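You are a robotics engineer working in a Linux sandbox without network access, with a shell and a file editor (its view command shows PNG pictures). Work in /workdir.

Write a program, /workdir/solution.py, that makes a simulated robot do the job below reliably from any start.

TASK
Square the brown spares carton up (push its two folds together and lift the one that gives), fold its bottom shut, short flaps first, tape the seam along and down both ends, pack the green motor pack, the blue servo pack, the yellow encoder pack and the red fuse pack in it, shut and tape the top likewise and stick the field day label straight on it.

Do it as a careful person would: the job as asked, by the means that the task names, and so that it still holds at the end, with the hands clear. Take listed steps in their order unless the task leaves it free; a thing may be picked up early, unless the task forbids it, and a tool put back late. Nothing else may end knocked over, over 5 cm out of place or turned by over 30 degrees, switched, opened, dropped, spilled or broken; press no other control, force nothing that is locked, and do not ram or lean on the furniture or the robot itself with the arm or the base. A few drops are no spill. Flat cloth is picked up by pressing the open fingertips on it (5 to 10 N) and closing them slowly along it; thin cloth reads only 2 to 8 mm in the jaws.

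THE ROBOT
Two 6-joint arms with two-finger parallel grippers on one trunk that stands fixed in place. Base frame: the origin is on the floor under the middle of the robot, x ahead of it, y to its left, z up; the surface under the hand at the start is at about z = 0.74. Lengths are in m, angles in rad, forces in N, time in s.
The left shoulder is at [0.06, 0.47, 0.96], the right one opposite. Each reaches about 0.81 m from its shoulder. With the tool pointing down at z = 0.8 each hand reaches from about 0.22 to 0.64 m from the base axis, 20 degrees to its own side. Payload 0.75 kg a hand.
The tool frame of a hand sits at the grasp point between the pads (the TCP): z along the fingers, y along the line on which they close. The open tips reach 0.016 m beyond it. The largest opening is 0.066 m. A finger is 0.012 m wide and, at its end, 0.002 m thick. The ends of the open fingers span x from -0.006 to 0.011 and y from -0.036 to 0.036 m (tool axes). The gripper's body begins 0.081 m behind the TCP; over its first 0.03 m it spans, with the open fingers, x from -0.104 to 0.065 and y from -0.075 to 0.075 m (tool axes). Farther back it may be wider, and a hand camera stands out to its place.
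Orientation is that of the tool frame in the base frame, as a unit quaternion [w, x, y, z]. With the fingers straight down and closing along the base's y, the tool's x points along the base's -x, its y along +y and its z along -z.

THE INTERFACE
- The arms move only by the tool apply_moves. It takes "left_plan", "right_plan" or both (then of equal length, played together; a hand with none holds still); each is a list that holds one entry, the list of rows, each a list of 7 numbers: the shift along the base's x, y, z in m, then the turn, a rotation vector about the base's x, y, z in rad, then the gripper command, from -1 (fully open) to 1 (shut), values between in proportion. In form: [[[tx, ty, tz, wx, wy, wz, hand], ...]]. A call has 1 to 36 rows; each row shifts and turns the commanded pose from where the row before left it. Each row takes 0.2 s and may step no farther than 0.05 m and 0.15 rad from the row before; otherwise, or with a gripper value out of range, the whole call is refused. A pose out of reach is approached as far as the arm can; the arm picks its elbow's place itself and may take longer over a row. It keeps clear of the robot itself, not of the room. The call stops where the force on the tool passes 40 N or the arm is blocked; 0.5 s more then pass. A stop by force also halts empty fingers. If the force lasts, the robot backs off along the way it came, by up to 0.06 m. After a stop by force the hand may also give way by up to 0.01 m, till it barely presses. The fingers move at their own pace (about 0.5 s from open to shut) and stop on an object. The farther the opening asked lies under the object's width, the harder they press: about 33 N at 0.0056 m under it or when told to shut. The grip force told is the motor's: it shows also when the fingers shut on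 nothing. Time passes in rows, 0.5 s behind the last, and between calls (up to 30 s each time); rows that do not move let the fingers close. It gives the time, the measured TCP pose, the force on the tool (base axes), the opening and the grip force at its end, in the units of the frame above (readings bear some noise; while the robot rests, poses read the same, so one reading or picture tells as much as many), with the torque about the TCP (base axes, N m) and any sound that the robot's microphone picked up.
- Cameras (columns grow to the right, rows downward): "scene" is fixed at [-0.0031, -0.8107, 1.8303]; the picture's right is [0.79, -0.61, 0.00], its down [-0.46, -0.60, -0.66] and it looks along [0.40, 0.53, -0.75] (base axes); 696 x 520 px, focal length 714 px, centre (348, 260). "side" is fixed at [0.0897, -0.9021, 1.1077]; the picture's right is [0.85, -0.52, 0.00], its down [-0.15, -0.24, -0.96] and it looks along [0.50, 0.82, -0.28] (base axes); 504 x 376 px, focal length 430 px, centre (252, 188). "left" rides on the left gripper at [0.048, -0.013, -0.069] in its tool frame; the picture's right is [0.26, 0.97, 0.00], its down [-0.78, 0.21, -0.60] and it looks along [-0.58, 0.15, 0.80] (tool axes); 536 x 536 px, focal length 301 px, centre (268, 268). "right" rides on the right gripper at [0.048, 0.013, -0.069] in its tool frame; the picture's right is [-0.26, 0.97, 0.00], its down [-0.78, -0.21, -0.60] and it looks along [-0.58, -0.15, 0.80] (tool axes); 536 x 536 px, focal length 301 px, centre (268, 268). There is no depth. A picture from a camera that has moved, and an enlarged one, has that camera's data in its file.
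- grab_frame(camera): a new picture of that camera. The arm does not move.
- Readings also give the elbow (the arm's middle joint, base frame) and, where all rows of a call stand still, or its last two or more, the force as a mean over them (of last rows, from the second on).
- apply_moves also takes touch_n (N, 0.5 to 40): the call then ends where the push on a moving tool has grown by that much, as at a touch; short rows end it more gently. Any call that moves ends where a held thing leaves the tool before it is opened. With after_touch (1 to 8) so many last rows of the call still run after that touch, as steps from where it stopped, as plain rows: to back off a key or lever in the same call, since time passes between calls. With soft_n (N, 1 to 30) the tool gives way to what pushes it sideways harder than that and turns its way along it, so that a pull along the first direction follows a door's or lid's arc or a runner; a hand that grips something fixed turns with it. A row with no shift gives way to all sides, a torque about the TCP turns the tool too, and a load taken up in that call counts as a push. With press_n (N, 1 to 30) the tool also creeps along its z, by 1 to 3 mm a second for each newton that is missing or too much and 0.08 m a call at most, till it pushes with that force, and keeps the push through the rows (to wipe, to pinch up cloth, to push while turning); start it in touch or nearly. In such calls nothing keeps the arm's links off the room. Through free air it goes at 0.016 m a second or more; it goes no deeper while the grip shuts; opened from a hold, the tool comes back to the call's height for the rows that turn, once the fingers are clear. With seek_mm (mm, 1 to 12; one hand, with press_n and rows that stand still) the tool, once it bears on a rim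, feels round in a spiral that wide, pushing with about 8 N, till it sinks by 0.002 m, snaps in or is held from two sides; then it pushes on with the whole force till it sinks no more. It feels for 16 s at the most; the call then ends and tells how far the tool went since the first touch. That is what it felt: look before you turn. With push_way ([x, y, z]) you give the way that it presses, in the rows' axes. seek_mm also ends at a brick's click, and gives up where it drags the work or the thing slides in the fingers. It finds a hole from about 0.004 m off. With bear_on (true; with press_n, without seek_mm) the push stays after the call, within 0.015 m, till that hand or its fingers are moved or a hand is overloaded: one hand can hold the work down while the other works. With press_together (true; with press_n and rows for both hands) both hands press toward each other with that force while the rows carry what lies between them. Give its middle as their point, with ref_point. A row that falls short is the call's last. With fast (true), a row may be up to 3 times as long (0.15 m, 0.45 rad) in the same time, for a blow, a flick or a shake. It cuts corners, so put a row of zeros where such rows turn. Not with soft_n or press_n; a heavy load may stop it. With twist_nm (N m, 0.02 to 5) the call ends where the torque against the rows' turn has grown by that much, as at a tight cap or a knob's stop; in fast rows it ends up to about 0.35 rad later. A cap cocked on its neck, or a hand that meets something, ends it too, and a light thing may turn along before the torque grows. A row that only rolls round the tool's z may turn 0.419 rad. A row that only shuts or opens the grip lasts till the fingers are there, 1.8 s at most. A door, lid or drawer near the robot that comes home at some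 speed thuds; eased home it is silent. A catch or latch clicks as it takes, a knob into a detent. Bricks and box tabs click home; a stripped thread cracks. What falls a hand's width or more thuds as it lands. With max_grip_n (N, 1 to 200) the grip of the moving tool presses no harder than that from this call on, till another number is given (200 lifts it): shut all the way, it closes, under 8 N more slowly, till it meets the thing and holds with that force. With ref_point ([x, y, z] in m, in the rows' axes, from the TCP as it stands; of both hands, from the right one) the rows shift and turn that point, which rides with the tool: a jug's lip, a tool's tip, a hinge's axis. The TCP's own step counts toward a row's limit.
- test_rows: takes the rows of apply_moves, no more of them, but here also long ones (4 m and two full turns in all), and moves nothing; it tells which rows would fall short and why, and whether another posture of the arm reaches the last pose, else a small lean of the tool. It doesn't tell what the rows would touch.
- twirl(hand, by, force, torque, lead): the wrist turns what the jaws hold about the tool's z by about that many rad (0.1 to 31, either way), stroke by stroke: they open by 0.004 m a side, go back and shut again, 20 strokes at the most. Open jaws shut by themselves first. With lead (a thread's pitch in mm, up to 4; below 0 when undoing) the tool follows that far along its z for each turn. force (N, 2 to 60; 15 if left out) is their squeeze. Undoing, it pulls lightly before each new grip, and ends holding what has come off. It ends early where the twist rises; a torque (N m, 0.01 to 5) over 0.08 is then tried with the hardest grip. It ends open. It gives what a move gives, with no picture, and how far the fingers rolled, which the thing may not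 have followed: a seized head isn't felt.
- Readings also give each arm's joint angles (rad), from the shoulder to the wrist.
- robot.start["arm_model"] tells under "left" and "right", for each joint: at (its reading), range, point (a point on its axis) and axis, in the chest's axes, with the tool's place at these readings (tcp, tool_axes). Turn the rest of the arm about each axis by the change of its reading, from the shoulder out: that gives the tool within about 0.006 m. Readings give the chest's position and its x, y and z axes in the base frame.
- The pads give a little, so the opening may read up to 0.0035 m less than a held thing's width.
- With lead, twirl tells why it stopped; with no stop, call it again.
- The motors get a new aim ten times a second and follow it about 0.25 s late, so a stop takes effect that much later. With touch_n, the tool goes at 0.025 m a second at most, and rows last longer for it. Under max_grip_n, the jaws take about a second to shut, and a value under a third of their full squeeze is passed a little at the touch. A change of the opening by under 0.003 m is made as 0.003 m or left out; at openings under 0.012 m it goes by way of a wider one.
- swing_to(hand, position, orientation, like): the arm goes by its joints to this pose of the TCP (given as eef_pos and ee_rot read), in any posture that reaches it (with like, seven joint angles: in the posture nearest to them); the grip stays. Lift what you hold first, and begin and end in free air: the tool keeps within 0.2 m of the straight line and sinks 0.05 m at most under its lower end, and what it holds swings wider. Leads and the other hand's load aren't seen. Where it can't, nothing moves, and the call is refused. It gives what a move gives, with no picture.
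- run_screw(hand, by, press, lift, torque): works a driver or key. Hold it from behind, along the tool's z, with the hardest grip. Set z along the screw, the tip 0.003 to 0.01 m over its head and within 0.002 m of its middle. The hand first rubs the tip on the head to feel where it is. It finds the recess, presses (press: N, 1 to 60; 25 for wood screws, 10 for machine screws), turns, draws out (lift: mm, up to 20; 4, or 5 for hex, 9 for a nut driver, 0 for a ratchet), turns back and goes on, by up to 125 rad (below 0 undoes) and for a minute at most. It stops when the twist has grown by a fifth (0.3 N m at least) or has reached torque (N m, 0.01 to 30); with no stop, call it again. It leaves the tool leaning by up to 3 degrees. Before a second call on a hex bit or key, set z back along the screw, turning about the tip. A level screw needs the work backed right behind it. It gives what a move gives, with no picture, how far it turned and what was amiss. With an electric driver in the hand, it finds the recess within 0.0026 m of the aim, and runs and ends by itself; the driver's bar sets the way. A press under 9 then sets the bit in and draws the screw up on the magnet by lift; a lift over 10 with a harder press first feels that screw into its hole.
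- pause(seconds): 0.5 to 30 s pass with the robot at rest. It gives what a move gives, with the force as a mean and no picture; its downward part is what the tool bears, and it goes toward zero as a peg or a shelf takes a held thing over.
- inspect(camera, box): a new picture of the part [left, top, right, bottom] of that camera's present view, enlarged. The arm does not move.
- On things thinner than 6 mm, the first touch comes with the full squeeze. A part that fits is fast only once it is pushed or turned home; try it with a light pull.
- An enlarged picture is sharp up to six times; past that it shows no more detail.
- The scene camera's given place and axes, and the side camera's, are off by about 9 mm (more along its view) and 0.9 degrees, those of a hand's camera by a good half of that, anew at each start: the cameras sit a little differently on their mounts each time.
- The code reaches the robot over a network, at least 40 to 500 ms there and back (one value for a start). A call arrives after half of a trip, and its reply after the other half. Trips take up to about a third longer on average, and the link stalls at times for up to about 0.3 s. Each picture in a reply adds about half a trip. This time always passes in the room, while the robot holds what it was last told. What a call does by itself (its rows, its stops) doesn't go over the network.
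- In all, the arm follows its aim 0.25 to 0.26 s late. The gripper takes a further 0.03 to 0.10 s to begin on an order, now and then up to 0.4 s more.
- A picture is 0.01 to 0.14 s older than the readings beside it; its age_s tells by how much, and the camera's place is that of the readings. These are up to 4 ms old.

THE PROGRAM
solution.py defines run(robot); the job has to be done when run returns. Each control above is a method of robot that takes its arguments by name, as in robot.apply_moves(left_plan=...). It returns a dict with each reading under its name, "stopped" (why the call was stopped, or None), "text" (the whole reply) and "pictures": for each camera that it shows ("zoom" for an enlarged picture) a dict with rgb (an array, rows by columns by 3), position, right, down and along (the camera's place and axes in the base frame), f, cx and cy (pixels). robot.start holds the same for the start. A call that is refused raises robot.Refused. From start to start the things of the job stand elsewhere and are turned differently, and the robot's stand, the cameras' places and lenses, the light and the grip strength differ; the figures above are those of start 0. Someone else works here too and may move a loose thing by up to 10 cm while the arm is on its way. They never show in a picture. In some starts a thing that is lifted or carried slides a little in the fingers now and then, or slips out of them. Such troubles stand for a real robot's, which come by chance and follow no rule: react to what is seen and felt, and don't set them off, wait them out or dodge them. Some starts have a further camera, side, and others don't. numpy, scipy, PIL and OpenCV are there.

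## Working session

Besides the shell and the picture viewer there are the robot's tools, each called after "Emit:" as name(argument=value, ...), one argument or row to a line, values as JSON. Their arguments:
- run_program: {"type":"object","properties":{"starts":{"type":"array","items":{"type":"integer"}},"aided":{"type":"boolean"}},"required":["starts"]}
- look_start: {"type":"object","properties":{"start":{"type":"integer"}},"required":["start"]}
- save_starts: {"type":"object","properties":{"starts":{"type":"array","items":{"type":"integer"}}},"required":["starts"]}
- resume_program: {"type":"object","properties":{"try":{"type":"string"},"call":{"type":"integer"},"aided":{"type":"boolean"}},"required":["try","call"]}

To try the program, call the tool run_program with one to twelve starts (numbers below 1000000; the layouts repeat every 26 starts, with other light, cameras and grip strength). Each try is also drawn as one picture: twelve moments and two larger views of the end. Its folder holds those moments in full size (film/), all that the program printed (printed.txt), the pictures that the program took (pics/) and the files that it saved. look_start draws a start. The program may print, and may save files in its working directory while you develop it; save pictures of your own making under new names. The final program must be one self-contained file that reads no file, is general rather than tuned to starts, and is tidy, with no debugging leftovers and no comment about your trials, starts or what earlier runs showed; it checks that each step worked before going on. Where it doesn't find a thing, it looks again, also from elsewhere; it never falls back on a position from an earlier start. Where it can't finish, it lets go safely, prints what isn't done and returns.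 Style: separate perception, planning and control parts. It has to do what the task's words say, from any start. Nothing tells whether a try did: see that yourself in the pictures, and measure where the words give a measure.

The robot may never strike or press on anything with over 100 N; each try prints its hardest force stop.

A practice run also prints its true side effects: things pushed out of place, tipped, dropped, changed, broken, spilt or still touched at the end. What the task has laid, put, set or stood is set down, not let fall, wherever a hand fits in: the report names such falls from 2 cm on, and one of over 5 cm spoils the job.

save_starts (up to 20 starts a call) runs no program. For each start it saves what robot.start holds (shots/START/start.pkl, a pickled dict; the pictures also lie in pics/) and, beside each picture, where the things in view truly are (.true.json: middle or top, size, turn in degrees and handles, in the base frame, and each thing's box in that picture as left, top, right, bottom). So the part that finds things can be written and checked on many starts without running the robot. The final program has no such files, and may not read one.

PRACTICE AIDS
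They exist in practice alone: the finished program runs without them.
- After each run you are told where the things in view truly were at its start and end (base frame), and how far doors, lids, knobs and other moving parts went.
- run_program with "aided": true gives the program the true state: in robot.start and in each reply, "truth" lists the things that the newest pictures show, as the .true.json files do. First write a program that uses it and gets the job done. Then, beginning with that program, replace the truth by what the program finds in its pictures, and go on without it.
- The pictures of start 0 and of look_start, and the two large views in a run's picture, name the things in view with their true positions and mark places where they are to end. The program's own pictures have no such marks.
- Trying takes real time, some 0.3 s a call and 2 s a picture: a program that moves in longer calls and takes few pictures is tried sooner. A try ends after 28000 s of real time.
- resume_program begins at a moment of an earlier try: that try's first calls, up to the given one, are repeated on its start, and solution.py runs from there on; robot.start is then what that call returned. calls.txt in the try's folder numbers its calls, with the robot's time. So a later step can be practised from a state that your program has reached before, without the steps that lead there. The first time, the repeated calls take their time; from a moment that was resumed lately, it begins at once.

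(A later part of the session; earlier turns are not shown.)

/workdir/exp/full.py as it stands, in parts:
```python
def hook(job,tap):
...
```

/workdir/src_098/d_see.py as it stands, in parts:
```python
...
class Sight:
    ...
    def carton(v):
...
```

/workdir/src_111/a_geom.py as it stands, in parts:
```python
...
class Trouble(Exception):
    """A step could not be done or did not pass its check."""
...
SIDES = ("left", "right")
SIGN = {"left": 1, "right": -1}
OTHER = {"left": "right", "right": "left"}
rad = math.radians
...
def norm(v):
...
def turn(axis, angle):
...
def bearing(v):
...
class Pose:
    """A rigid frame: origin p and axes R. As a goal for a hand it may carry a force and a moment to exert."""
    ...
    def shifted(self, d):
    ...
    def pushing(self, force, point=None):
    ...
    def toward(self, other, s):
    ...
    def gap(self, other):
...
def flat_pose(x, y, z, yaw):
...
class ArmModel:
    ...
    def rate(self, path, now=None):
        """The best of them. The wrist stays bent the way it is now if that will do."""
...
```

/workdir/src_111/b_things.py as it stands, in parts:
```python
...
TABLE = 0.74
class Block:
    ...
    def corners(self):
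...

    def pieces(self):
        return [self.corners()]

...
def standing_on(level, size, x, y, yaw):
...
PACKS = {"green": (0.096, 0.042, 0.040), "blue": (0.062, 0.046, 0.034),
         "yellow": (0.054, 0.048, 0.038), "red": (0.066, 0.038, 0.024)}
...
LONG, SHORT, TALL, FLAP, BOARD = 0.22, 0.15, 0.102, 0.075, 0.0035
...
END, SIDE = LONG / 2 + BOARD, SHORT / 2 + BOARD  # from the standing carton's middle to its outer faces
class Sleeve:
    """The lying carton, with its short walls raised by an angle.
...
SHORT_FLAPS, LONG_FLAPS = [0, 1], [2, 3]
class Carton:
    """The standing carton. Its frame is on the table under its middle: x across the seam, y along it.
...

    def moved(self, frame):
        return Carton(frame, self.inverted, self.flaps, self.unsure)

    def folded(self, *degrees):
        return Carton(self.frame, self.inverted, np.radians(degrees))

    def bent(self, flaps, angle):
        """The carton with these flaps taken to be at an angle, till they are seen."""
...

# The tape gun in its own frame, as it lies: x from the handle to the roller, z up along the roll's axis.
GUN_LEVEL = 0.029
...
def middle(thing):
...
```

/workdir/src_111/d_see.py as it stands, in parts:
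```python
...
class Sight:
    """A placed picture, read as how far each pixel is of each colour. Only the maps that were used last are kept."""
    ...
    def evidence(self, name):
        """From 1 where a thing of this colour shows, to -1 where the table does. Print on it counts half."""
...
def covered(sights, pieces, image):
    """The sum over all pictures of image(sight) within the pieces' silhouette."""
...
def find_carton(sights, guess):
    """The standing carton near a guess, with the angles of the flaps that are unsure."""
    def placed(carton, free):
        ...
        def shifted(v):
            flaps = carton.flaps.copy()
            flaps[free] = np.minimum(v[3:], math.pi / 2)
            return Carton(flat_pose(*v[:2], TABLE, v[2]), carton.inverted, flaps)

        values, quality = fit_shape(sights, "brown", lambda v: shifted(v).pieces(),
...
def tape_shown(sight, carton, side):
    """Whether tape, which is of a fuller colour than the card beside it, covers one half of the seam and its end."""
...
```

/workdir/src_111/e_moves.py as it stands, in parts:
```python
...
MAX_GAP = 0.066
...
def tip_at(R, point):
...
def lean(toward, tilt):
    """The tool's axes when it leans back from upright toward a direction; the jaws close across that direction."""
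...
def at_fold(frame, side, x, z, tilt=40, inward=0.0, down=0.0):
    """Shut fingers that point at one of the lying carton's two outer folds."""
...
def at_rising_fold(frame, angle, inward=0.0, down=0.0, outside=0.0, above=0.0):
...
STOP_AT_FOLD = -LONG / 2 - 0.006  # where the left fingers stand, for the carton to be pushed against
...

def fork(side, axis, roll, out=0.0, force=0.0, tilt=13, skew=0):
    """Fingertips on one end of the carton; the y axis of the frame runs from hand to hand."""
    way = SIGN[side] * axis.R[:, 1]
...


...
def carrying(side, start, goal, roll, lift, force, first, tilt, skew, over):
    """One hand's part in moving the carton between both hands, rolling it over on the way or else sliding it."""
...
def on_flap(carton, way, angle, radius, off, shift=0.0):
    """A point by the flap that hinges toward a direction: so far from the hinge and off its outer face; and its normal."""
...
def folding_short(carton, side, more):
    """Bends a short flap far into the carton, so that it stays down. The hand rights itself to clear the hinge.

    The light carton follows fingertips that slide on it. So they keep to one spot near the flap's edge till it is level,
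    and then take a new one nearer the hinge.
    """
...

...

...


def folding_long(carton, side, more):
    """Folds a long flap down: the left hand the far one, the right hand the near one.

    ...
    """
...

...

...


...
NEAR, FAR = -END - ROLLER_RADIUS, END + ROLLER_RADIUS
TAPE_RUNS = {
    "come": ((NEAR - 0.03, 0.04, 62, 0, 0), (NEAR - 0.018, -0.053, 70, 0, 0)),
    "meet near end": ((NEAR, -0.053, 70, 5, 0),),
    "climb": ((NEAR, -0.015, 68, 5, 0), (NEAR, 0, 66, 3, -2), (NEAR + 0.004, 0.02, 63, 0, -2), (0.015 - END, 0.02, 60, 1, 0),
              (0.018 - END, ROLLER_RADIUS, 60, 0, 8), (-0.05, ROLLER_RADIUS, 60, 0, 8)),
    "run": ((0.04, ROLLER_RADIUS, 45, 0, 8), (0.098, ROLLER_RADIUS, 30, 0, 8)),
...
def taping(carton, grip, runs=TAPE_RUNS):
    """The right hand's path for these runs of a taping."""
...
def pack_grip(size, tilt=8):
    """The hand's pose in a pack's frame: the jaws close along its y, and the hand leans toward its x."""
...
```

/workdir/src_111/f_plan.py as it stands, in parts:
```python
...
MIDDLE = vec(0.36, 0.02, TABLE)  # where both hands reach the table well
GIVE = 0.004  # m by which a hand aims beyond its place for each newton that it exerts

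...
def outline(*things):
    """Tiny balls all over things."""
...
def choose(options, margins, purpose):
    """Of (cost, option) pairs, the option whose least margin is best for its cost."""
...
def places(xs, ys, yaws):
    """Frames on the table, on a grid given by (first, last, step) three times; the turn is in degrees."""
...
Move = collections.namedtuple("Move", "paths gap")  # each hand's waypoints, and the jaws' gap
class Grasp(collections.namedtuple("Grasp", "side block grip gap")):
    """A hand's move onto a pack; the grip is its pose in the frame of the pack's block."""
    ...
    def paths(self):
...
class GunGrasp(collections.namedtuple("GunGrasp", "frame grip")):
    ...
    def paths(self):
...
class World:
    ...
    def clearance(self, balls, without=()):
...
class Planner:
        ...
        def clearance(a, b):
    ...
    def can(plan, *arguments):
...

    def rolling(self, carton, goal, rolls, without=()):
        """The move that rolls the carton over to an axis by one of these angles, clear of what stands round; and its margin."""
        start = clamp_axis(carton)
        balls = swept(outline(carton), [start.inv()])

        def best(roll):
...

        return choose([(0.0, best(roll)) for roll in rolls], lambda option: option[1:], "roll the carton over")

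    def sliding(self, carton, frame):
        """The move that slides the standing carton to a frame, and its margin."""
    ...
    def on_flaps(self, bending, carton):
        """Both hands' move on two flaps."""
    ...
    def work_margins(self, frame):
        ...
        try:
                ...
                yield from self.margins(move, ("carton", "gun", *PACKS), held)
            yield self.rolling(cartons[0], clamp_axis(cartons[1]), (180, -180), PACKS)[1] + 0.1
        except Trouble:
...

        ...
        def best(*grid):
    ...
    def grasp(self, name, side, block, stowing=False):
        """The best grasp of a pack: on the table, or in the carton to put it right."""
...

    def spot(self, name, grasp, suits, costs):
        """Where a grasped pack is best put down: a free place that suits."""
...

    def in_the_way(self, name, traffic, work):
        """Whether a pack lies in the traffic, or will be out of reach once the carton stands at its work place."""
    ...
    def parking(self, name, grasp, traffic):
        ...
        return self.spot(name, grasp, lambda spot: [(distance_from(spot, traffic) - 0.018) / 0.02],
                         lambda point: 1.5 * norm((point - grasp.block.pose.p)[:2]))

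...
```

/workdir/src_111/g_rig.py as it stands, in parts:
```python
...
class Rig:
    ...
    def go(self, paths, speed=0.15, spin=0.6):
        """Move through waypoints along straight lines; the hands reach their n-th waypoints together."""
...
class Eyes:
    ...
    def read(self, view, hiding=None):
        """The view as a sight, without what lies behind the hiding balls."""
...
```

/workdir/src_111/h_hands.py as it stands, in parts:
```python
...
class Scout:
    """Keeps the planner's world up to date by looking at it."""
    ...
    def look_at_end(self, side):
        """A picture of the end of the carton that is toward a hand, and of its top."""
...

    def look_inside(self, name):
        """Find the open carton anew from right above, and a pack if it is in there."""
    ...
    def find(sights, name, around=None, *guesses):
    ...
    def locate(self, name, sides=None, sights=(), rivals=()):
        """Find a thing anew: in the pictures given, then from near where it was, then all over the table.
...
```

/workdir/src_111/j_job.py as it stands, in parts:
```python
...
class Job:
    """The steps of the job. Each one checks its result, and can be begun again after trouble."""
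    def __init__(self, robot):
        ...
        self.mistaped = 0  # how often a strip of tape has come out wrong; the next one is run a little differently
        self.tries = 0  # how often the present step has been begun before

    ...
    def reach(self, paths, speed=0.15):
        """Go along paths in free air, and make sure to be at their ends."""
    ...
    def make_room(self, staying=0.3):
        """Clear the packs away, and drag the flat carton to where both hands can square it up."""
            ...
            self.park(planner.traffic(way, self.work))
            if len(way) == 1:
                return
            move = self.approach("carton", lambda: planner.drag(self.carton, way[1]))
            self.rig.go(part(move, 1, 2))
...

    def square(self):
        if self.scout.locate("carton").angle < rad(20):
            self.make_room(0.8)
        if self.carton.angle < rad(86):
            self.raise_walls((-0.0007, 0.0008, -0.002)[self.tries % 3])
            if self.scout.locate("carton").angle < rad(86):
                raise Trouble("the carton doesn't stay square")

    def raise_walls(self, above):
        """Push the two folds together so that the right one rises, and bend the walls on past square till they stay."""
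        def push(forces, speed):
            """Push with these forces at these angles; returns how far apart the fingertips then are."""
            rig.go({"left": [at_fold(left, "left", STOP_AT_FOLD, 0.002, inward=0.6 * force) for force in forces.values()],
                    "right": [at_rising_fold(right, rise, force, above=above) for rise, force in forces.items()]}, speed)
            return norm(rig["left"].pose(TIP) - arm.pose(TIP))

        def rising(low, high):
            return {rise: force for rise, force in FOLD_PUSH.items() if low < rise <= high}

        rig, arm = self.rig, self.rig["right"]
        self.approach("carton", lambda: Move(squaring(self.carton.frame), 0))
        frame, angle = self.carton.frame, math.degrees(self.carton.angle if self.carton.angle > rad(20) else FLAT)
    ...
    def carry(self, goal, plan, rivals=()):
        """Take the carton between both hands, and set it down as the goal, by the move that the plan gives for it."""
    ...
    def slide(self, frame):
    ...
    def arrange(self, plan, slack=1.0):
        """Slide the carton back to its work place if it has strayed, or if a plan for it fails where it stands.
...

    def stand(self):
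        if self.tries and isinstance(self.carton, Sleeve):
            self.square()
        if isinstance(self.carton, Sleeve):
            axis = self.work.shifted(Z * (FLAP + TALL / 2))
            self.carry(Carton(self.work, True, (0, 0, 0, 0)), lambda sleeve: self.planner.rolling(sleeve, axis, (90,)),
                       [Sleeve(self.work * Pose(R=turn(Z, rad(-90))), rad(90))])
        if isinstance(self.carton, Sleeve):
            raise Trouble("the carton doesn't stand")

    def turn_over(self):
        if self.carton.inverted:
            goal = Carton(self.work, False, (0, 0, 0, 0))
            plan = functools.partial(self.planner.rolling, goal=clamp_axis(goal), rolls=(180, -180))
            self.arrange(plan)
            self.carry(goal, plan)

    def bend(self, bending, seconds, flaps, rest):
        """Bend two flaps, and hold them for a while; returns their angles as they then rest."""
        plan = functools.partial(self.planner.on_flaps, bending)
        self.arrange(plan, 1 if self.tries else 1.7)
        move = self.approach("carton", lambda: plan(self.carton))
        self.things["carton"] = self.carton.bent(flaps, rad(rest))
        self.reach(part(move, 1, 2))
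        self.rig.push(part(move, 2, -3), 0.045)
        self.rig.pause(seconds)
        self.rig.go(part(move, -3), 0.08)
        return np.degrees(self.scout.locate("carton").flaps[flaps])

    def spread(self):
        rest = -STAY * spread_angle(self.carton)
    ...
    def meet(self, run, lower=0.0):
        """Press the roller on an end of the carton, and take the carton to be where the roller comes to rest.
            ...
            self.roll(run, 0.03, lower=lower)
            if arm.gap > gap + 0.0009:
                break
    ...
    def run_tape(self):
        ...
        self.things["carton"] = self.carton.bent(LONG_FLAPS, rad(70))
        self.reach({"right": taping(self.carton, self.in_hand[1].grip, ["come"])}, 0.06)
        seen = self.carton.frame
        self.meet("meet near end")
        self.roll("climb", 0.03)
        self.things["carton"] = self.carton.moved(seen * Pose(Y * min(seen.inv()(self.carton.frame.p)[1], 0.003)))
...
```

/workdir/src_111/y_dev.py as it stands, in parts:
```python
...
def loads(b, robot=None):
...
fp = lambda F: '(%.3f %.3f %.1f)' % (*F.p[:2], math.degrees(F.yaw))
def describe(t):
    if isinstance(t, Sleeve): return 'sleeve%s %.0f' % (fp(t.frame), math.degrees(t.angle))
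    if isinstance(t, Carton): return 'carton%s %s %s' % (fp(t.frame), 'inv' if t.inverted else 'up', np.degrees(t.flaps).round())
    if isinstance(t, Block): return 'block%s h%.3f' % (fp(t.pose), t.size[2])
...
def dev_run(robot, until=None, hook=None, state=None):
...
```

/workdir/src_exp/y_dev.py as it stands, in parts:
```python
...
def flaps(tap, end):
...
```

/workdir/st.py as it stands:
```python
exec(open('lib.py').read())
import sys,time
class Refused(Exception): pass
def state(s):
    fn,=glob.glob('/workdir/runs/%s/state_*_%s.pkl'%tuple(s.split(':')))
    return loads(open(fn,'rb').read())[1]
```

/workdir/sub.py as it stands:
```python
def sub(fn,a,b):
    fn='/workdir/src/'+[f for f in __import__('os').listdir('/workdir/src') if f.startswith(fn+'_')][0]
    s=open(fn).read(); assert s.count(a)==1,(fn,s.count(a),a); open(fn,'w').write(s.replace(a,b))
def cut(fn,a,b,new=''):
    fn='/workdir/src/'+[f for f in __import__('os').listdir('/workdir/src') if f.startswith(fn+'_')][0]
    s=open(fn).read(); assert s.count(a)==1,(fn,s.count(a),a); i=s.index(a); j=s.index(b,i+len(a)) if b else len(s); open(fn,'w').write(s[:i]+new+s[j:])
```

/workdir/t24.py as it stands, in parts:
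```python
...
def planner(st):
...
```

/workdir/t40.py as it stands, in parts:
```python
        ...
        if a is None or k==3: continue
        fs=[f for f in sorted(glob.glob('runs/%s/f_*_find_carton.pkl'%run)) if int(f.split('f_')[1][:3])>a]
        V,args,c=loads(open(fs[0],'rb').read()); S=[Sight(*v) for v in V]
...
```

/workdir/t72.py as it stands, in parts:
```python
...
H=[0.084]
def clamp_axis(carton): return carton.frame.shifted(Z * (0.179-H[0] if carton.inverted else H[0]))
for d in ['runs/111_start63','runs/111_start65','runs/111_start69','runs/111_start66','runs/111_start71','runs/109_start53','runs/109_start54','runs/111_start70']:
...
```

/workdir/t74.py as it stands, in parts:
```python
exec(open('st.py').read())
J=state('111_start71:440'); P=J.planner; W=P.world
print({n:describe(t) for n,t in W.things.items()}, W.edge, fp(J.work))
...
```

View /workdir/v/a.png

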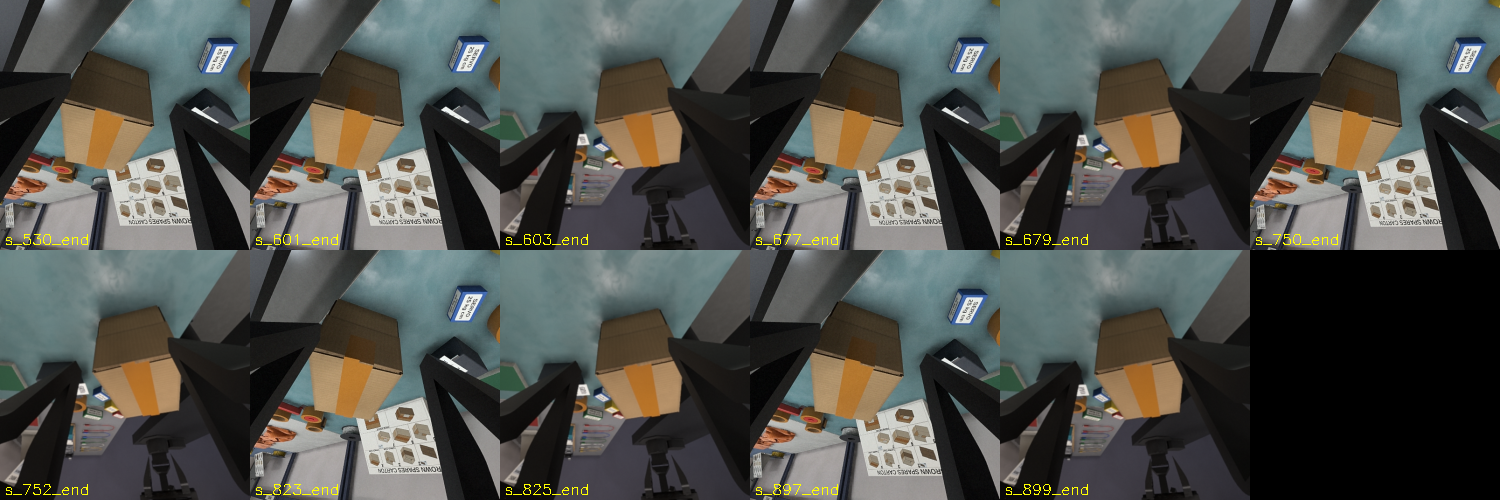

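```bash
cd /workdir; for s in 62 66 67 70 63; do echo == $s; awk '/STEP 5/{f=1} f' runs/111_start$s/log.txt | grep -E "g/meet|rip|run_tape/reach|find_held" | head -6 | cut -c1-190 | sed 's/apply //; s/tape\/run_tape\///'; done; grep -E "find_held|g/meet" runs/111_start55/log.txt | cut -c1-150 | sed 's/apply //' | head -12; grep -n "def find_held_gun" -A22 src/d_see.py; cat > t75.py <<'E'
exec(open('st.py').read())
import glob
for d in ['111_start55','111_start62','111_start66','111_start71','111_start69','109_start53','102_start25']:
    fs=sorted(glob.glob('runs/'+d+'/state_05_*.pkl'),key=lambda f:int(f.split('_')[-1][:-4]))
    J=state(d+':'+fs[-1].split('_')[-1][:-4])
    if not J.in_hand: continue
    out=[]
    for inv in (True,False):
      c=Carton(J.carton.frame,inv,[1.57]*4)
      for more in (0,4,8,12):
        TAPE_RUNS['x']=((NEAR - 0.018, -0.045, 70+more, 0, 0),(NEAR, -0.045, 70+more, 5, 0),(NEAR, -0.015, 68+more/2, 5, 0))
        out.append('%.2f'%J.planner.models['right'].rate(taping(c,J.in_hand[1].grip,['x','climb','run','round','cut']))[0])
    print(d,out)
E
python3 t75.py
```

```text
== 62
# find_held_gun  (0.502 -0.244 -42.7) up0 z[ 0.5 -0.7  0.5] 0.2s 
351 [('r', 9)] t=554.5 reach |r p[ 0.483 -0.228  1.056] e[1 2 7] f[-1  1 -3] g22
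352 [('r', 1)] t=555.6 run_tape/reach/settle |r p[ 0.482 -0.233  1.047] e[ 0 -2 -2] f[ 0  0 -4] g22
353 [('r', 3)] t=556.9 g/meet/roll |r p[ 0.474 -0.222  1.045] e[ 3 -5 -4] f[ 7 -3 -5] g22
354 [('r', 32)] t=564.0 roll |r p[ 0.409 -0.141  1.098] e[ 4 -7 -7] f[-1 -3  6] g22 || heard: rip, rip, rip
358 [('r', 30)] t=576.8 roll |r p[0.264 0.043 1.047] e[ 2  1 -4] f[ 0 -4  3] g23 || heard: rip, rip, rip, rip, rip
== 66
# find_held_gun  (0.511 -0.233 -44.5) up0 z[ 0.5 -0.7  0.5] 0.2s 
384 [('r', 9)] t=627.4 reach |r p[ 0.496 -0.215  1.061] e[2 2 9] f[ 0  0 -2] g22
385 [('r', 1)] t=628.5 run_tape/reach/settle |r p[ 0.493 -0.217  1.049] e[ 0  0 -2] f[ 0 -1 -4] g22
386 [('r', 3)] t=629.9 g/meet/roll |r p[ 0.484 -0.205  1.049] e[ 2 -2 -3] f[ 8 -2 -4] g22
387 [('r', 32)] t=637.1 roll |r p[ 0.417 -0.121  1.099] e[ 2 -5 -9] f[ 0 -4  4] g22 || heard: rip, rip, rip
391 [('r', 30)] t=650.1 roll |r p[0.277 0.064 1.046] e[ 1 -1 -6] f[ 1 -6  1] g23 || heard: rip, rip, rip, rip, rip
== 67
# find_held_gun  (0.508 -0.236 -41.6) up0 z[ 0.5 -0.7  0.5] 0.1s 
332 [('r', 9)] t=580.1 reach |r p[ 0.493 -0.215  1.059] e[2 2 7] f[ 0 -1 -2] g22
333 [('r', 1)] t=581.1 run_tape/reach/settle |r p[ 0.491 -0.217  1.051] e[ 0  0 -1] f[ 0  0 -4] g22
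334 [('r', 3)] t=582.6 g/meet/roll |r p[ 0.483 -0.206  1.049] e[ 3 -3 -3] f[ 7 -2 -2] g22
335 [('r', 32)] t=589.9 roll |r p[ 0.414 -0.123  1.098] e[  1  -5 -10] f[-1 -4  4] g23 || heard: rip, rip, rip
339 [('r', 30)] t=603.5 roll |r p[0.269 0.062 1.045] e[-1  1 -8] f[ 0 -6 -1] g23 || heard: rip, rip, rip, rip, rip
== 70
# find_held_gun  (0.471 -0.271 -58.2) up0 z[ 0.5 -0.7  0.5] 0.2s 
342 [('r', 9)] t=493.6 reach |r p[ 0.455 -0.262  1.049] e[2 2 5] f[ 0  0 -2] g22
343 [('r', 1)] t=494.4 run_tape/reach/settle |r p[ 0.454 -0.264  1.043] e[ 0  0 -1] f[ 1 -1 -3] g22
344 [('r', 3)] t=495.5 g/meet/roll |r p[ 0.446 -0.255  1.042] e[ 3 -6 -2] f[ 4 -6 -1] g22
345 [('r', 1)] t=496.3 g/meet/roll |r p[ 0.447 -0.254  1.043] e[ 1 -1  0] f[ 3 -4 -4] g22
346 [('r', 1)] t=497.1 g/meet/roll |r p[ 0.446 -0.252  1.045] e[ 2 -3  1] f[ 4 -4 -4] g22
== 63
# find_held_gun  (0.515 -0.228 -46.2) up0 z[ 0.5 -0.7  0.5] 0.2s 
327 [('r', 9)] t=562.1 reach |r p[ 0.501 -0.21   1.056] e[1 3 8] f[ 0  0 -3] g22
328 [('r', 1)] t=563.2 run_tape/reach/settle |r p[ 0.501 -0.214  1.047] e[ 0 -2 -1] f[ 0  0 -3] g22
329 [('r', 3)] t=564.6 g/meet/roll |r p[ 0.493 -0.204  1.046] e[ 4 -5 -2] f[ 7 -3 -5] g22
330 [('r', 1)] t=565.6 g/meet/roll |r p[ 0.493 -0.204  1.047] e[ 2 -3 -2] f[ 4 -3 -3] g22
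331 [('r', 32)] t=572.8 roll |r p[ 0.432 -0.122  1.098] e[ 5 -6 -7] f[ 0 -4  6] g22 || heard: rip, rip, rip
# find_held_gun  (0.469 -0.271 -43.8) up0 z[ 0.4 -0.8  0.5] 0.2s 
438 [('r', 3)] t=698.9 g/meet/roll |r p[ 0.444 -0.243  1.049] e[1 1 2] f[-1 -6 -6] g23
439 [('r', 2)] t=700.0 g/meet/roll |r p[ 0.441 -0.239  1.049] e[ 1 -1  1] f[ 1 -7 -5] g23
447 [('r', 2)] t=727.0 g/meet/roll |r p[0.26  0.076 1.003] e[  5  -3 -10] f[-2 10 -5] g23
448 [('r', 2)] t=728.1 g/meet/roll |r p[0.261 0.07  1.004] e[  2  -3 -10] f[-2 12 -5] g23
# find_held_gun  (0.475 -0.275 -33.7) up0 z[ 0.4 -0.8  0.5] 0.3s 
495 [('r', 3)] t=821.9 g/meet/roll |r p[ 0.442 -0.245  1.049] e[ 0  3 -1] f[-1 -7 -6] g23
496 [('r', 2)] t=823.0 g/meet/roll |r p[ 0.438 -0.238  1.05 ] e[ 1  1 -1] f[ 0 -8 -5] g23
504 [('r', 2)] t=849.7 g/meet/roll |r p[0.256 0.074 1.001] e[  2  -3 -11] f[-2 12 -5] g23
# find_held_gun  (0.471 -0.270 -37.3) up0 z[ 0.4 -0.8  0.5] 0.3s 
566 [('r', 3)] t=952.7 g/meet/roll |r p[ 0.442 -0.241  1.051] e[1 0 1] f[-1 -6 -3] g23
567 [('r', 2)] t=953.8 g/meet/roll |r p[ 0.44  -0.237  1.052] e[ 2 -1  2] f[ 0 -7 -5] g23
343:def find_held_gun(sights, guess):
344-    """The tape gun in the hand near a guess. It can tip and slide only along the faces that the jaws hold."""
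345-    def gun(v):
346-        return Gun(guess.frame * Pose((v[0], 0, v[1]), turn(Y, v[2])))
347-
348-    def score(v):
349-        return (covered(sights, gun(v).pieces(), lambda s: s.evidence("red"))
350-                + covered(sights, [gun(v).roll()], lambda s: s.evidence("orange")))
351-
352-    found = gun(max((climb(score, (0, 0, tip), (0.004, 0.004, 0.03)) for tip in (-0.12, 0, 0.12)), key=score))
353-    return found if share(sights, found.pieces(), lambda s: s.colour("red")) > 0.25 else None
354-
355-
356-def find_feeder(sights, guess=None):
357-    """The feeder with its label. Its dark top shows beyond the label's stuck end; a guess tells that end as well."""
358-    level = TABLE + FEEDER_HEIGHT
359-    found = []
360-    for place in likely_places(sights, "white", LABEL, FEEDER_HEIGHT, 5):
361-        (x, y, yaw), quality = fit_shape(sights, "white", lambda v: [standing_on(level, LABEL, *v).corners()], place,
362-                                         (0.004, 0.004, 0.08))
363-        for frame in (flat_pose(x, y, level, yaw + k) for k in (0, math.pi)):
364-            beyond = grid(frame * Pose((0.068, 0, 0)), 0.012, 0.025, 0.004)
365-            dark = seen_from_above(sights, beyond, lambda s: ramp(0.7 - s.light, 0.2))[0].mean()
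111_start55 ['0.49', '0.03', '-0.38', '-6.57', '1.24', '0.96', '0.72', '-9.28']
111_start62 ['0.60', '-5.75', '-5.75', '-5.75', '-0.01', '-0.40', '-0.27', '-0.04']
111_start66 ['0.70', '-0.27', '-5.50', '-5.50', '0.07', '-0.39', '-0.37', '0.07']
111_start71 ['0.65', '-0.75', '-5.55', '-5.55', '-0.03', '-0.48', '-0.28', '0.03']
111_start69 ['0.80', '0.66', '-6.26', '-6.26', '0.40', '-0.08', '-10.16', '-0.13']
109_start53 ['0.75', '0.14', '-5.75', '-5.75', '0.17', '-0.28', '-6.87', '-0.03']
102_start25 ['0.82', '0.72', '-5.55', '-5.55', '0.31', '-0.14', '-0.40', '-0.17']
```

```bash
cd /workdir; cat > /tmp/ed.py <<'E'
from sub import *
# things
sub('b','''    def pieces(self):
        """The corners of its walls and of its flaps."""''','''    def moved(self, frame):
        return Sleeve(frame, self.angle)

    def pieces(self):
        """The corners of its walls and of its flaps."""''')
sub('b','''# The tape gun in its own frame''','''class TippedCarton(Carton):
    """The carton with its bottom shut as it lies on a long wall, open toward its frame's x (way 1) or away (way -1)."""

    OVER_FRAME = 0.072  # how far from its bottom it is right over its frame

    def __init__(self, frame, way):
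        super().__init__(frame, False, (0, 0, 0, 0))
        self.way = way

    def moved(self, frame):
        return TippedCarton(frame, self.way)

    def blocks(self):
        tipping = Pose((-self.way * self.OVER_FRAME, 0, SIDE), turn(Y, self.way * math.pi / 2))
        return Carton(self.frame * tipping, False, self.flaps).blocks()


# The tape gun in its own frame''')
sub('d','''            flaps = carton.flaps.copy()
            flaps[free] = np.minimum(v[3:], math.pi / 2)
            return Carton(flat_pose(*v[:2], TABLE, v[2]), carton.inverted, flaps)
''','''            moved = carton.moved(flat_pose(*v[:2], TABLE, v[2]))
            moved.flaps[free], moved.unsure = np.minimum(v[3:], math.pi / 2), ()
            return moved
''')
# moves
cut('e','def clamp_axis(carton):','def fork(','''def clamp_axis(carton, hold=0.084):
    """The line on which both hands hold the carton between them, so far from its bottom: the y axis of this frame."""
    if isinstance(carton, Sleeve):
        return carton.middle * flat_pose(0, 0, carton.rise[2] / 2 + BOARD, math.pi / 2)
    if isinstance(carton, TippedCarton):
        return carton.frame.shifted(Z * SIDE)
    return carton.frame.shifted(Z * (carton.top - hold if carton.inverted else hold))


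''')
cut('e','''    and then take a new one nearer the hinge.''','def folding_long(','''    and then take a new one nearer the hinge. If the flap is down already, they hold the wall against the other hand.
    """
    way = SIGN[side] * carton.frame.R[:, 1]
    own, other = np.degrees(carton.flaps[SHORT_FLAPS[::SIGN[side]]])

    def pose(angle, radius, force=0.0):
        point, normal = on_flap(carton, way, angle, radius, 0.005)
        return tip_at(lean(way, np.interp(angle, (100, 150), (31, 15)) + more), point).pushing(-force * normal)

    start, pushes = pose(min(own, 0) - 20, 0.06), [(angle, min(angle / 4, 4)) for angle in np.linspace(0, 90, 7)]
    if own > other + 20:
        levelling = [pose(0, -0.014, force * math.cos(rad(angle))) for angle, force in pushes] + [pose(-15, 0.03), pose(10, 0.06)]
    else:
        levelling = [pose(angle, 0.06, force) for angle, force in pushes] + [pose(65, 0.06), pose(45, 0.06)]
    return ([start.shifted(Z * 0.08), start] + levelling + [pose(45, 0.036)]
            + [pose(angle, 0.036, 7) for angle in np.linspace(66, 156, 7)]
            + [pose(100, 0.036), pose(55, 0.036), pose(55, 0.036).shifted(Z * 0.09)])


''')
# plan
sub('f','''    def rolling(self, carton, goal, rolls, without=()):''','''    def rolling(self, carton, goal, rolls, without=(), hold=0.084):''')
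sub('f','''        start = clamp_axis(carton)
        balls''','''        start = clamp_axis(carton, hold)
        balls''')
sub('f','''        return choose([(0.0, best(roll)) for roll in rolls], lambda option: option[1:], "roll the carton over")
''','''        return choose([(0.15 * k, best(roll)) for k, roll in enumerate(rolls)], lambda option: option[1:], "roll the carton over")

    def turning_over(self, carton, upright):
        """The move that rolls the carton onto its bottom. The farther the fingers are from its open flaps, the better."""
        if isinstance(carton, TippedCarton):
            return self.rolling(carton, clamp_axis(upright, carton.OVER_FRAME), [-90 * carton.way])
        with contextlib.suppress(Trouble):
            return self.rolling(carton, clamp_axis(upright, 0.076), (-180, 180), hold=0.076)
        return self.rolling(carton, clamp_axis(upright), (-180, 180))
''')
sub('f','''            yield self.rolling(cartons[0], clamp_axis(cartons[1]), (180, -180), PACKS)[1] + 0.1''','''            yield self.rolling(cartons[0], clamp_axis(cartons[1]), (-180, 180), PACKS)[1] + 0.1''')
cut('f','''    def spot(self, name, grasp, suits, costs):''','''    def in_the_way(''','''    def spot(self, name, grasp, suits, costs, grid, overhang=0.0):
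        """Where a grasped pack is best put down: a free place that suits. The grid's turns count from facing the arm."""
        shoulder = self.models[grasp.side].shoulder

        def margins(block):
            yield (block.corners()[:, 0].min() + overhang - self.world.edge) / 0.02
            yield (self.world.clearance(outline(block), (name,)) - 0.01) / 0.035
            yield from suits(block)
            yield from self.margins(grasp._replace(block=block), (name,))

        return choose([(costs(place.p) + 0.11 * abs(place.yaw),
                        standing_on(TABLE, grasp.block.size, *place.p[:2], bearing(shoulder - place.p) + place.yaw))
                       for place in places(*grid)], margins, "put the %s pack down" % name)

    def handing_over(self, name, grasp):
        """Where a grasped pack is put down for the other hand to take it. If room is short, it may jut over the edge."""
        taker = OTHER[grasp.side]

        def suits(block):
            yield (0.64 - norm((block.pose.p - self.models[taker].shoulder)[:2])) / 0.04
            yield max(min(self.margins(Grasp(taker, spun, pack_grip(spun.size), MAX_GAP), (name,)))
                      for spun in map(block.spun, range(4)) if spun.size[1] <= spun.size[0])

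        def costs(point):
            return norm((point - MIDDLE)[:2])

        with contextlib.suppress(Trouble):
            return self.spot(name, grasp, suits, costs, TABLE_GRID)
        return self.spot(name, grasp, suits, costs, ((0.28, 0.46, 0.01), (-0.03, 0.11, 0.01), (-90, 90, 22.5)), 0.01)

    def blocking(self, name, side):
        """The pack that lies nearest to the middle, if there is no room to hand this one over."""
        things = self.world.things
        if self.can(self.handing_over, name, self.grasp(name, side, things[name])):
            return None
        distances = {other: norm(middle(things[other]) - MIDDLE) for other in PACKS if other in things and other != name}
        return min((other for other in distances if distances[other] < 0.22), default=None, key=distances.get)

''')
sub('f','''                         lambda point: 1.5 * norm((point - grasp.block.pose.p)[:2]))''','''                         lambda point: 1.5 * norm((point - grasp.block.pose.p)[:2]), TABLE_GRID)''')
sub('f','''GIVE = 0.004''','''TABLE_GRID = (0.28, 0.58, 0.02), (-0.12, 0.46, 0.02), (-90, 90, 45)  # where packs may be put down
GIVE = 0.004''')
# scout
sub('h','''    def look_inside(self, name):''','''    def tell_top_from_bottom(self):
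        """The standing carton's outline is the same either way up; tape shows whether its bottom is uppermost."""
        things = self.planner.world.things
        frame = things["carton"].frame
        if not isinstance(things["carton"], TippedCarton):
            things["carton"] = Carton(frame, True, np.radians([90] * 4))
            if not tape_shown(self.look_at_end("left"), things["carton"], "left"):
                things["carton"] = Carton(frame, False, [0] * 4)

    def look_inside(self, name):''')
# job
sub('j','''        self.tries = 0  #''','''        self.lying = None  # the frame in which the flat carton lay to be squared up
        self.overstrained = 0  # how often the robot has stopped the push on the folds; the next one is gentler
        self.tries = 0  #''')
cut('j','''    def square(self):''','''    def raise_walls(''','''    def square(self):
        least = rad(86 if self.tries < 4 else 77)
        if self.scout.locate("carton").angle < rad(20):
            self.make_room(0.8)
            self.lying = self.carton.frame
        elif rad(60) < self.carton.angle < least and self.carton.frame.gap(self.lying or self.carton.frame)[1] > rad(8):
            self.slide_back()
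        if self.carton.angle < least:
            self.raise_walls((-0.0007, 0.0008, -0.002)[(self.tries - self.overstrained) % 3])
            if self.scout.locate("carton").angle < least:
                raise Trouble("the carton doesn't stay square")

    def slide_back(self):
        """Slide the raised carton toward where it lay, as far as the hands can."""
        for k in (1, 0.6, 0.3):
            frame = self.carton.frame.toward(self.lying or self.work * Pose(R=turn(Z, rad(-90))), k)
            if self.planner.can(self.planner.sliding, self.carton, frame):
                self.slide(frame)
                return

''')
sub('j','''            rig.go({"left": [at_fold(left, "left", STOP_AT_FOLD, 0.002, inward=0.6 * force) for force in forces.values()],
                    "right": [at_rising_fold(right, rise, force, above=above) for rise, force in forces.items()]}, speed)
''','''            forces = {rise: min(force, max(21 - 2.5 * self.overstrained, 13)) for rise, force in forces.items()}
            try:
                rig.go({"left": [at_fold(left, "left", STOP_AT_FOLD, 0.002, inward=0.6 * force) for force in forces.values()],
                        "right": [at_rising_fold(right, rise, force, above=above) for rise, force in forces.items()]}, speed)
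            except Trouble:
                self.overstrained += 1
                raise
''')
cut('j','''    def stand(self):''','''    def bend(''','''    def stand(self):
        def plan(sleeve):
            return self.planner.rolling(sleeve, self.work.shifted(Z * (FLAP + TALL / 2)), [90])

        if self.tries and isinstance(self.carton, Sleeve):
            self.square()
        if isinstance(self.carton, Sleeve):
            if not self.planner.can(plan, self.carton):
                self.slide_back()
            self.carry(Carton(self.work, True, [0] * 4), plan, [Sleeve(self.work * Pose(R=turn(Z, rad(-90))), rad(90))])
        if isinstance(self.carton, Sleeve):
            raise Trouble("the carton doesn't stand")

    def turn_over(self):
        def stands():
            return not (self.carton.inverted or isinstance(self.carton, TippedCarton))

        upright, tipped = Carton(self.work, False, [0] * 4), [TippedCarton(self.work, way) for way in (1, -1)]
        plan = functools.partial(self.planner.turning_over, upright=upright)
        if self.tries:
            self.scout.locate("carton", rivals=[upright] + tipped)
            self.scout.tell_top_from_bottom()
        if not stands():
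            self.arrange(plan)
            self.carry(upright, plan, tipped)
            self.scout.tell_top_from_bottom()
        if not stands():
            raise Trouble("the carton doesn't stand on its bottom")

''')
sub('j','''        self.reach({"right": taping(self.carton, self.in_hand[1].grip, ["come"])}, 0.06)
        seen = self.carton.frame
        self.meet("meet near end")
''','''        seen, higher = self.carton.frame, (0, 0.012, 0.018)[min(self.mistaped, 2)]
        self.reach({"right": [pose.shifted(Z * higher) for pose in taping(self.carton, self.in_hand[1].grip, ["come"])]}, 0.06)
        self.meet("meet near end", -higher)
''')
sub('j','gap + 0.0009','gap + 0.0006')
sub('y',"    if isinstance(t, Carton): return","    if isinstance(t, TippedCarton): return 'tipped%s %d' % (fp(t.frame), t.way)\n    if isinstance(t, Carton): return")
E
PYTHONPATH=. python3 /tmp/ed.py; cat mk.sh; cat lib.py | head -5; sed -n 1,30p t65.py; grep -h "g/meet" runs/111_start6[2367]/log.txt | grep -oE "g2[0-9]" | sort | uniq -c
```

```text
#!/bin/bash
# mk.sh exp/file.py : dev build
cd /workdir; cat src/[a-x]_*.py src/y_dev.py $1 > solution.py; python3 -m py_compile solution.py
import glob,re
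for f in sorted(glob.glob('/workdir/src/[a-y]_*.py')): exec(open(f).read())
def gridded(im,hx,hy,step,every=0.01,c=(0,0)):
    im=im.copy()
    for x in np.arange(math.ceil((c[0]-hx)/every)*every,c[0]+hx,every):
exec(open('st.py').read())
def S(f):
    V,a,r=loads(open(f,'rb').read()); return [Sight(v,g) for v,g in V],a,r
s,a,r=S('runs/109_start58/f_081_find_pack.pkl'); print(describe(find_pack(s,'green')), describe(find_pack(s,'green',(TABLE,),vec(0.418,0.34,0.76))))
J=state('109_start54:812'); s,a,r=S('runs/109_start54/f_922_find_feeder.pkl'); print(describe(find_feeder(s)),describe(find_feeder(s,J.things['feeder'])))
J=state('109_start59:399'); t=time.time(); print({n:describe(b) for n,b in J.things.items()}); o=J.planner.blocking('green','left'); print(o,time.time()-t)
g=J.planner.grasp(o,'left',J.things[o]); b=J.planner.parking(o,g,np.array([(*MIDDLE,0.15)])); print(describe(b)); J.things[o]=b; print(J.planner.blocking('green','left'),time.time()-t)
for r in ('109_start61:205','109_start52','109_start53','109_start54','109_start57','109_start60'):
    if ':' not in r: r+=':'+sorted(glob.glob('runs/%s/state_03_*'%r))[0].split('_')[-1][:-4]
    J=state(r); F=J.carton.frame; print(r,fp(F),J.planner.can(J.planner.stripping,F) and F.inv()(J.planner.stripping(F)[-1](TIP)))
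     19 g22
      5 g23
```

```bash
cd /workdir; cat > /tmp/ed.py <<'E'
from sub import *
sub('j','gap + 0.0006','gap + 0.0009')
sub('j','''            self.lying = self.carton.frame
        elif rad(60) < self.carton.angle < least and self.carton.frame.gap(self.lying or self.carton.frame)[1] > rad(8):''','''        elif rad(60) < self.carton.angle < least and self.carton.frame.gap(self.lying)[1] > rad(8):''')
sub('j','''            if len(way) == 1:
''','''            if len(way) == 1:
                self.lying = self.carton.frame
''')
sub('j','self.lying or self.work * Pose(R=turn(Z, rad(-90))), k)','self.lying, k)')
E
PYTHONPATH=. python3 /tmp/ed.py; cat > t76.py <<'E'
exec(open('st.py').read())
def S(f):
    V,a,r=loads(open(f,'rb').read()); return [Sight(v,g) for v,g in V],a,r
def last(d,k): return d+':'+sorted(glob.glob('runs/'+d+'/state_%02d_*.pkl'%k),key=lambda f:int(f.split('_')[-1][:-4]))[-1].split('_')[-1][:-4]
for s in (63,65,69,62,66,67,70,71,64):
    d='111_start%d'%s; J=state(last(d,6)); n=int(sorted(glob.glob('runs/'+d+'/state_07_*.pkl'),key=lambda f:int(f.split('_')[-1][:-4]))[0].split('_')[-1][:-4])
    f=[f for f in glob.glob('runs/'+d+'/f_*_find_carton.pkl') if n-2<=int(f.split('f_')[1].split('_')[0])<=n][0]
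    sights,a,r=S(f); up=Carton(J.work,False,[0]*4); tip=[TippedCarton(J.work,w) for w in (1,-1)]
    fits=[find_carton(sights,g) for g in [up]+tip]
    sc=[round(covered(sights,f.pieces(),lambda s:s.evidence('brown'))/1000) if f else None for f in fits]
    best=Scout.find(sights,'carton',None,up,*tip)
    t=time.time(); P=J.planner
    print(s,describe(best),sc,'| over %.2f'%P.turning_over(J.carton,up)[1],'tipped',[('%.2f'%P.turning_over(c,up)[1] if P.can(P.turning_over,c,up) else '-') for c in tip+[best]*isinstance(best,TippedCarton)],'%.1fs'%(time.time()-t),flush=True)
J=state('111_start71:440'); P=J.planner; t=time.time(); print(P.blocking('green','left'), describe(P.handing_over('green',P.grasp('green','left',J.things['green']))),time.time()-t)
for d,ly in (('111_start72',flat_pose(0.381,-0.146,TABLE,rad(-86.7))),('104_start29',flat_pose(0.41,-0.165,TABLE,rad(-84)))):
    J=state(last(d,2)); P=J.planner; print(d,describe(J.carton),[('%.2f'%P.sliding(J.carton,J.carton.frame.toward(ly,k))[1] if P.can(P.sliding,J.carton,J.carton.frame.toward(ly,k)) else '-') for k in (1,.6,.3)])
J=state('111_start64:715') if glob.glob('runs/111_start64/state_*_715.pkl') else state(last('111_start64',12)); P=J.planner
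for fl in ((42,4),(4,80),(0,0)):
    c=Carton(J.work,False,np.radians(fl+(-54,-52))); m=P.on_flaps(folding_short,c); print(fl,[len(p) for p in m.paths.values()],[round(P.models[s].rate(p)[0],2) for s,p in m.paths.items()])
E
python3 t76.py
```

```text
63 tipped(0.413 -0.132 35.9) 1 [51, 53, 52] | over 0.15 tipped ['-', '-', '-'] 4.8s
65 tipped(0.412 -0.134 39.0) 1 [51, 54, 54] | over 0.24 tipped ['-', '-', '-'] 3.8s
69 carton(0.415 -0.155 28.1) up [0. 0. 0. 0.] [54, 51, 51] | over 0.43 tipped ['0.23', '0.14'] 1.7s
62 carton(0.415 -0.146 37.3) up [0. 0. 0. 0.] [52, 47, 47] | over 0.17 tipped ['-', '-'] 3.2s
66 carton(0.413 -0.145 32.9) up [0. 0. 0. 0.] [48, 45, 45] | over 0.09 tipped ['0.02', '0.03'] 1.8s
67 carton(0.413 -0.137 33.9) up [0. 0. 0. 0.] [50, 47, 47] | over 0.06 tipped ['-', '-'] 2.6s
70 carton(0.386 -0.170 27.6) up [0. 0. 0. 0.] [52, 49, 49] | over 0.34 tipped ['-', '-'] 5.3s
71 carton(0.427 -0.135 35.3) up [0. 0. 0. 0.] [53, 50, 50] | over 0.02 tipped ['-', '-'] 2.8s
64 carton(0.410 -0.133 34.0) up [0. 0. 0. 0.] [50, 47, 47] | over 0.23 tipped ['-', '-'] 3.0s
None block(0.360 0.070 81.9) h0.040 4.029242753982544
111_start72 sleeve(0.421 -0.166 -124.8) 78 ['0.10', '0.10', '0.17']
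104_start29 sleeve(0.436 -0.210 -102.5) 80 ['0.33', '0.27', '0.27']
(42, 4) [22, 22] [1.41, 2.21]
(4, 80) [22, 22] [1.41, 2.21]
(0, 0) [22, 22] [1.41, 2.21]
```

```bash
cd /workdir; cat > /tmp/ed.py <<'E'
from sub import *
cut('f','''        """The move that rolls the carton onto its bottom.''','''        with contextlib.suppress(Trouble):
            return self.rolling(carton, clamp_axis(upright, 0.076)''','''        """The move that rolls the carton onto its bottom. The farther the fingers are from its open flaps, the better.

        One that lies on a wall may have to be stood bottom up again first.
        """
        if isinstance(carton, TippedCarton):
            with contextlib.suppress(Trouble):
                return self.rolling(carton, clamp_axis(upright, carton.OVER_FRAME), [-90 * carton.way])
            return self.rolling(carton, clamp_axis(Carton(upright.frame, True, [0] * 4), carton.OVER_FRAME), [90 * carton.way])
''')
E
PYTHONPATH=. python3 /tmp/ed.py; python3 t76.py | head -9
cat > exp/a.py <<'E'
exec(open('/workdir/exp/full.py').read().split('def run(')[0])
S=int(os.getcwd().split('start')[-1])
def hook2(job,tap):
    hook(job,tap)
    if S==65:
        f=Planner.turning_over
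        def g(self,carton,upright):
            if job.tries==0: return self.rolling(carton, upright.frame.shifted(Z*(SIDE+0.003)), (90,-90), hold=0.074)
            return f(self,carton,upright)
        Planner.turning_over=g
    if S==64:
        b=Job.bend
        def bend(self,bending,*a):
            if bending is folding_short and not self.tries:
                def one(carton,side,more):
                    return folding_short(carton.bent([1],rad(50)),side,more) if side=='left' else folding_short(carton.bent([1],rad(50)),side,more)[:11]+folding_short(carton.bent([1],rad(50)),side,more)[1:2]*10+folding_short(carton,side,more)[:1]
                return b(self,one,*a)
            return b(self,bending,*a)
        Job.bend=bend
def run(robot):
    try: dev_run(robot, until={55:6,63:7,69:7,65:7,64:5,68:4,72:4,71:9}.get(S), hook=hook2)
    except SystemExit: pass
E
./mk.sh exp/a.py
```

```text
63 tipped(0.413 -0.132 35.9) 1 [51, 53, 52] | over 0.15 tipped ['-', '-', '-'] 10.9s
65 tipped(0.412 -0.134 39.0) 1 [51, 54, 54] | over 0.24 tipped ['0.02', '-', '-'] 9.8s
69 carton(0.415 -0.155 28.1) up [0. 0. 0. 0.] [54, 51, 51] | over 0.43 tipped ['0.23', '0.14'] 2.2s
62 carton(0.415 -0.146 37.3) up [0. 0. 0. 0.] [52, 47, 47] | over 0.17 tipped ['0.02', '0.04'] 9.2s
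66 carton(0.413 -0.145 32.9) up [0. 0. 0. 0.] [48, 45, 45] | over 0.09 tipped ['0.02', '0.03'] 2.5s
67 carton(0.413 -0.137 33.9) up [0. 0. 0. 0.] [50, 47, 47] | over 0.06 tipped ['0.01', '0.03'] 8.2s
70 carton(0.386 -0.170 27.6) up [0. 0. 0. 0.] [52, 49, 49] | over 0.34 tipped ['-', '-'] 11.3s
71 carton(0.427 -0.135 35.3) up [0. 0. 0. 0.] [53, 50, 50] | over 0.02 tipped ['-', '-'] 5.9s
64 carton(0.410 -0.133 34.0) up [0. 0. 0. 0.] [50, 47, 47] | over 0.23 tipped ['0.01', '0.02'] 8.9s
Exception ignored on flushing sys.stdout:
BrokenPipeError: [Errno 32] Broken pipe
```

```bash
cd /workdir; cat > /tmp/ed.py <<'E'
from sub import *
sub('e','return carton.frame.shifted(Z * SIDE)','return carton.frame.shifted(Z * (SIDE + 0.025))')
E
PYTHONPATH=. python3 /tmp/ed.py; sed -i 's/^J=state(.111_start71:440.)/raise SystemExit\n&/' t76.py; python3 t76.py
```

```text
63 tipped(0.413 -0.132 35.9) 1 [51, 53, 52] | over 0.15 tipped ['-', '-', '-'] 11.1s
65 tipped(0.412 -0.134 39.0) 1 [51, 54, 54] | over 0.24 tipped ['-', '-', '-'] 8.6s
69 carton(0.415 -0.155 28.1) up [0. 0. 0. 0.] [54, 51, 51] | over 0.43 tipped ['0.02', '0.02'] 2.5s
62 carton(0.415 -0.146 37.3) up [0. 0. 0. 0.] [52, 47, 47] | over 0.17 tipped ['0.06', '0.07'] 9.1s
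66 carton(0.413 -0.145 32.9) up [0. 0. 0. 0.] [48, 45, 45] | over 0.09 tipped ['0.05', '0.07'] 8.6s
67 carton(0.413 -0.137 33.9) up [0. 0. 0. 0.] [50, 47, 47] | over 0.06 tipped ['0.05', '0.07'] 8.4s
70 carton(0.386 -0.170 27.6) up [0. 0. 0. 0.] [52, 49, 49] | over 0.34 tipped ['-', '-'] 10.6s
71 carton(0.427 -0.135 35.3) up [0. 0. 0. 0.] [53, 50, 50] | over 0.02 tipped ['-', '-'] 5.0s
64 carton(0.410 -0.133 34.0) up [0. 0. 0. 0.] [50, 47, 47] | over 0.23 tipped ['0.04', '0.05'] 9.2s
```

```bash
cd /workdir; cat > t77.py <<'E'
exec(open('st.py').read())
def last(d,k): return d+':'+sorted(glob.glob('runs/'+d+'/state_%02d_*.pkl'%k),key=lambda f:int(f.split('_')[-1][:-4]))[-1].split('_')[-1][:-4]
for s in (63,70,71):
    J=state(last('111_start%d'%s,6)); P=J.planner; c=TippedCarton(J.work,1); print(fp(J.work))
    for name,goal,roll in (('up',clamp_axis(Carton(J.work,False,[0]*4),0.072),-90),('inv',clamp_axis(Carton(J.work,True,[0]*4),0.072),90)):
      for side in SIDES:
        rows=[]
        for first in (0,180):
          for aside in (0,20,-20,40,-40,60,-60,90,-90):
            best=max(((min(m:=list(P.margins(Move({side:carrying(side,clamp_axis(c),goal,roll,0.16,8,first+aside,tilt,0,0.17)},0.045),('carton',)))),tilt,np.round(m,1).tolist()) for tilt in (13,24,36)))
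            rows.append((round(best[0],2),first+aside,best[1],best[2]))
        print(s,name,side,sorted(rows)[::-1][:2])
E
python3 t77.py
```

```text
(0.410 -0.140 35.0)
63 up left [(0.95, 160, 36, [1.5, 0.9, 1.4]), (0.92, 140, 36, [2.0, 0.9, 0.9])]
63 up right [(-0.18, 90, 24, [-0.2, 0.4, 8.6]), (-0.18, 90, 24, [-0.2, 0.4, 8.6])]
63 inv left [(1.12, -20, 24, [1.4, 1.1, 1.1]), (1.02, 60, 24, [2.0, 1.0, 1.1])]
63 inv right [(-0.04, 20, 13, [-0.0, 0.4, 9.0]), (-0.06, 180, 24, [-0.1, 0.3, 8.8])]
(0.395 -0.170 30.0)
70 up left [(np.float64(1.05), 160, 36, [1.2, 1.0, 1.5]), (0.86, 140, 36, [1.8, 0.9, 0.9])]
70 up right [(-0.22, 120, 36, [0.0, -0.2, 9.0]), (-0.46, 60, 24, [-0.3, -0.5, 9.3])]
70 inv left [(1.12, 60, 36, [1.8, 1.1, 1.2]), (np.float64(1.05), -20, 24, [1.1, 1.4, 1.3])]
70 inv right [(-0.28, 120, 36, [-0.3, -0.2, 9.0]), (-0.34, -20, 24, [-0.2, -0.3, 9.3])]
(0.430 -0.140 35.0)
71 up left [(1.41, 140, 36, [1.9, 1.4, 1.4]), (1.41, -40, 36, [1.9, 1.4, 1.5])]
71 up right [(-0.61, 270, 24, [-0.5, -0.6, 8.2]), (-0.61, -90, 24, [-0.5, -0.6, 8.2])]
71 inv left [(1.51, 60, 24, [1.8, 1.5, 1.6]), (1.4, 240, 36, [2.0, 1.4, 1.4])]
71 inv right [(-0.46, 180, 24, [-0.5, 0.3, 8.2]), (-0.58, 0, 24, [-0.6, 0.4, 8.1])]
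```

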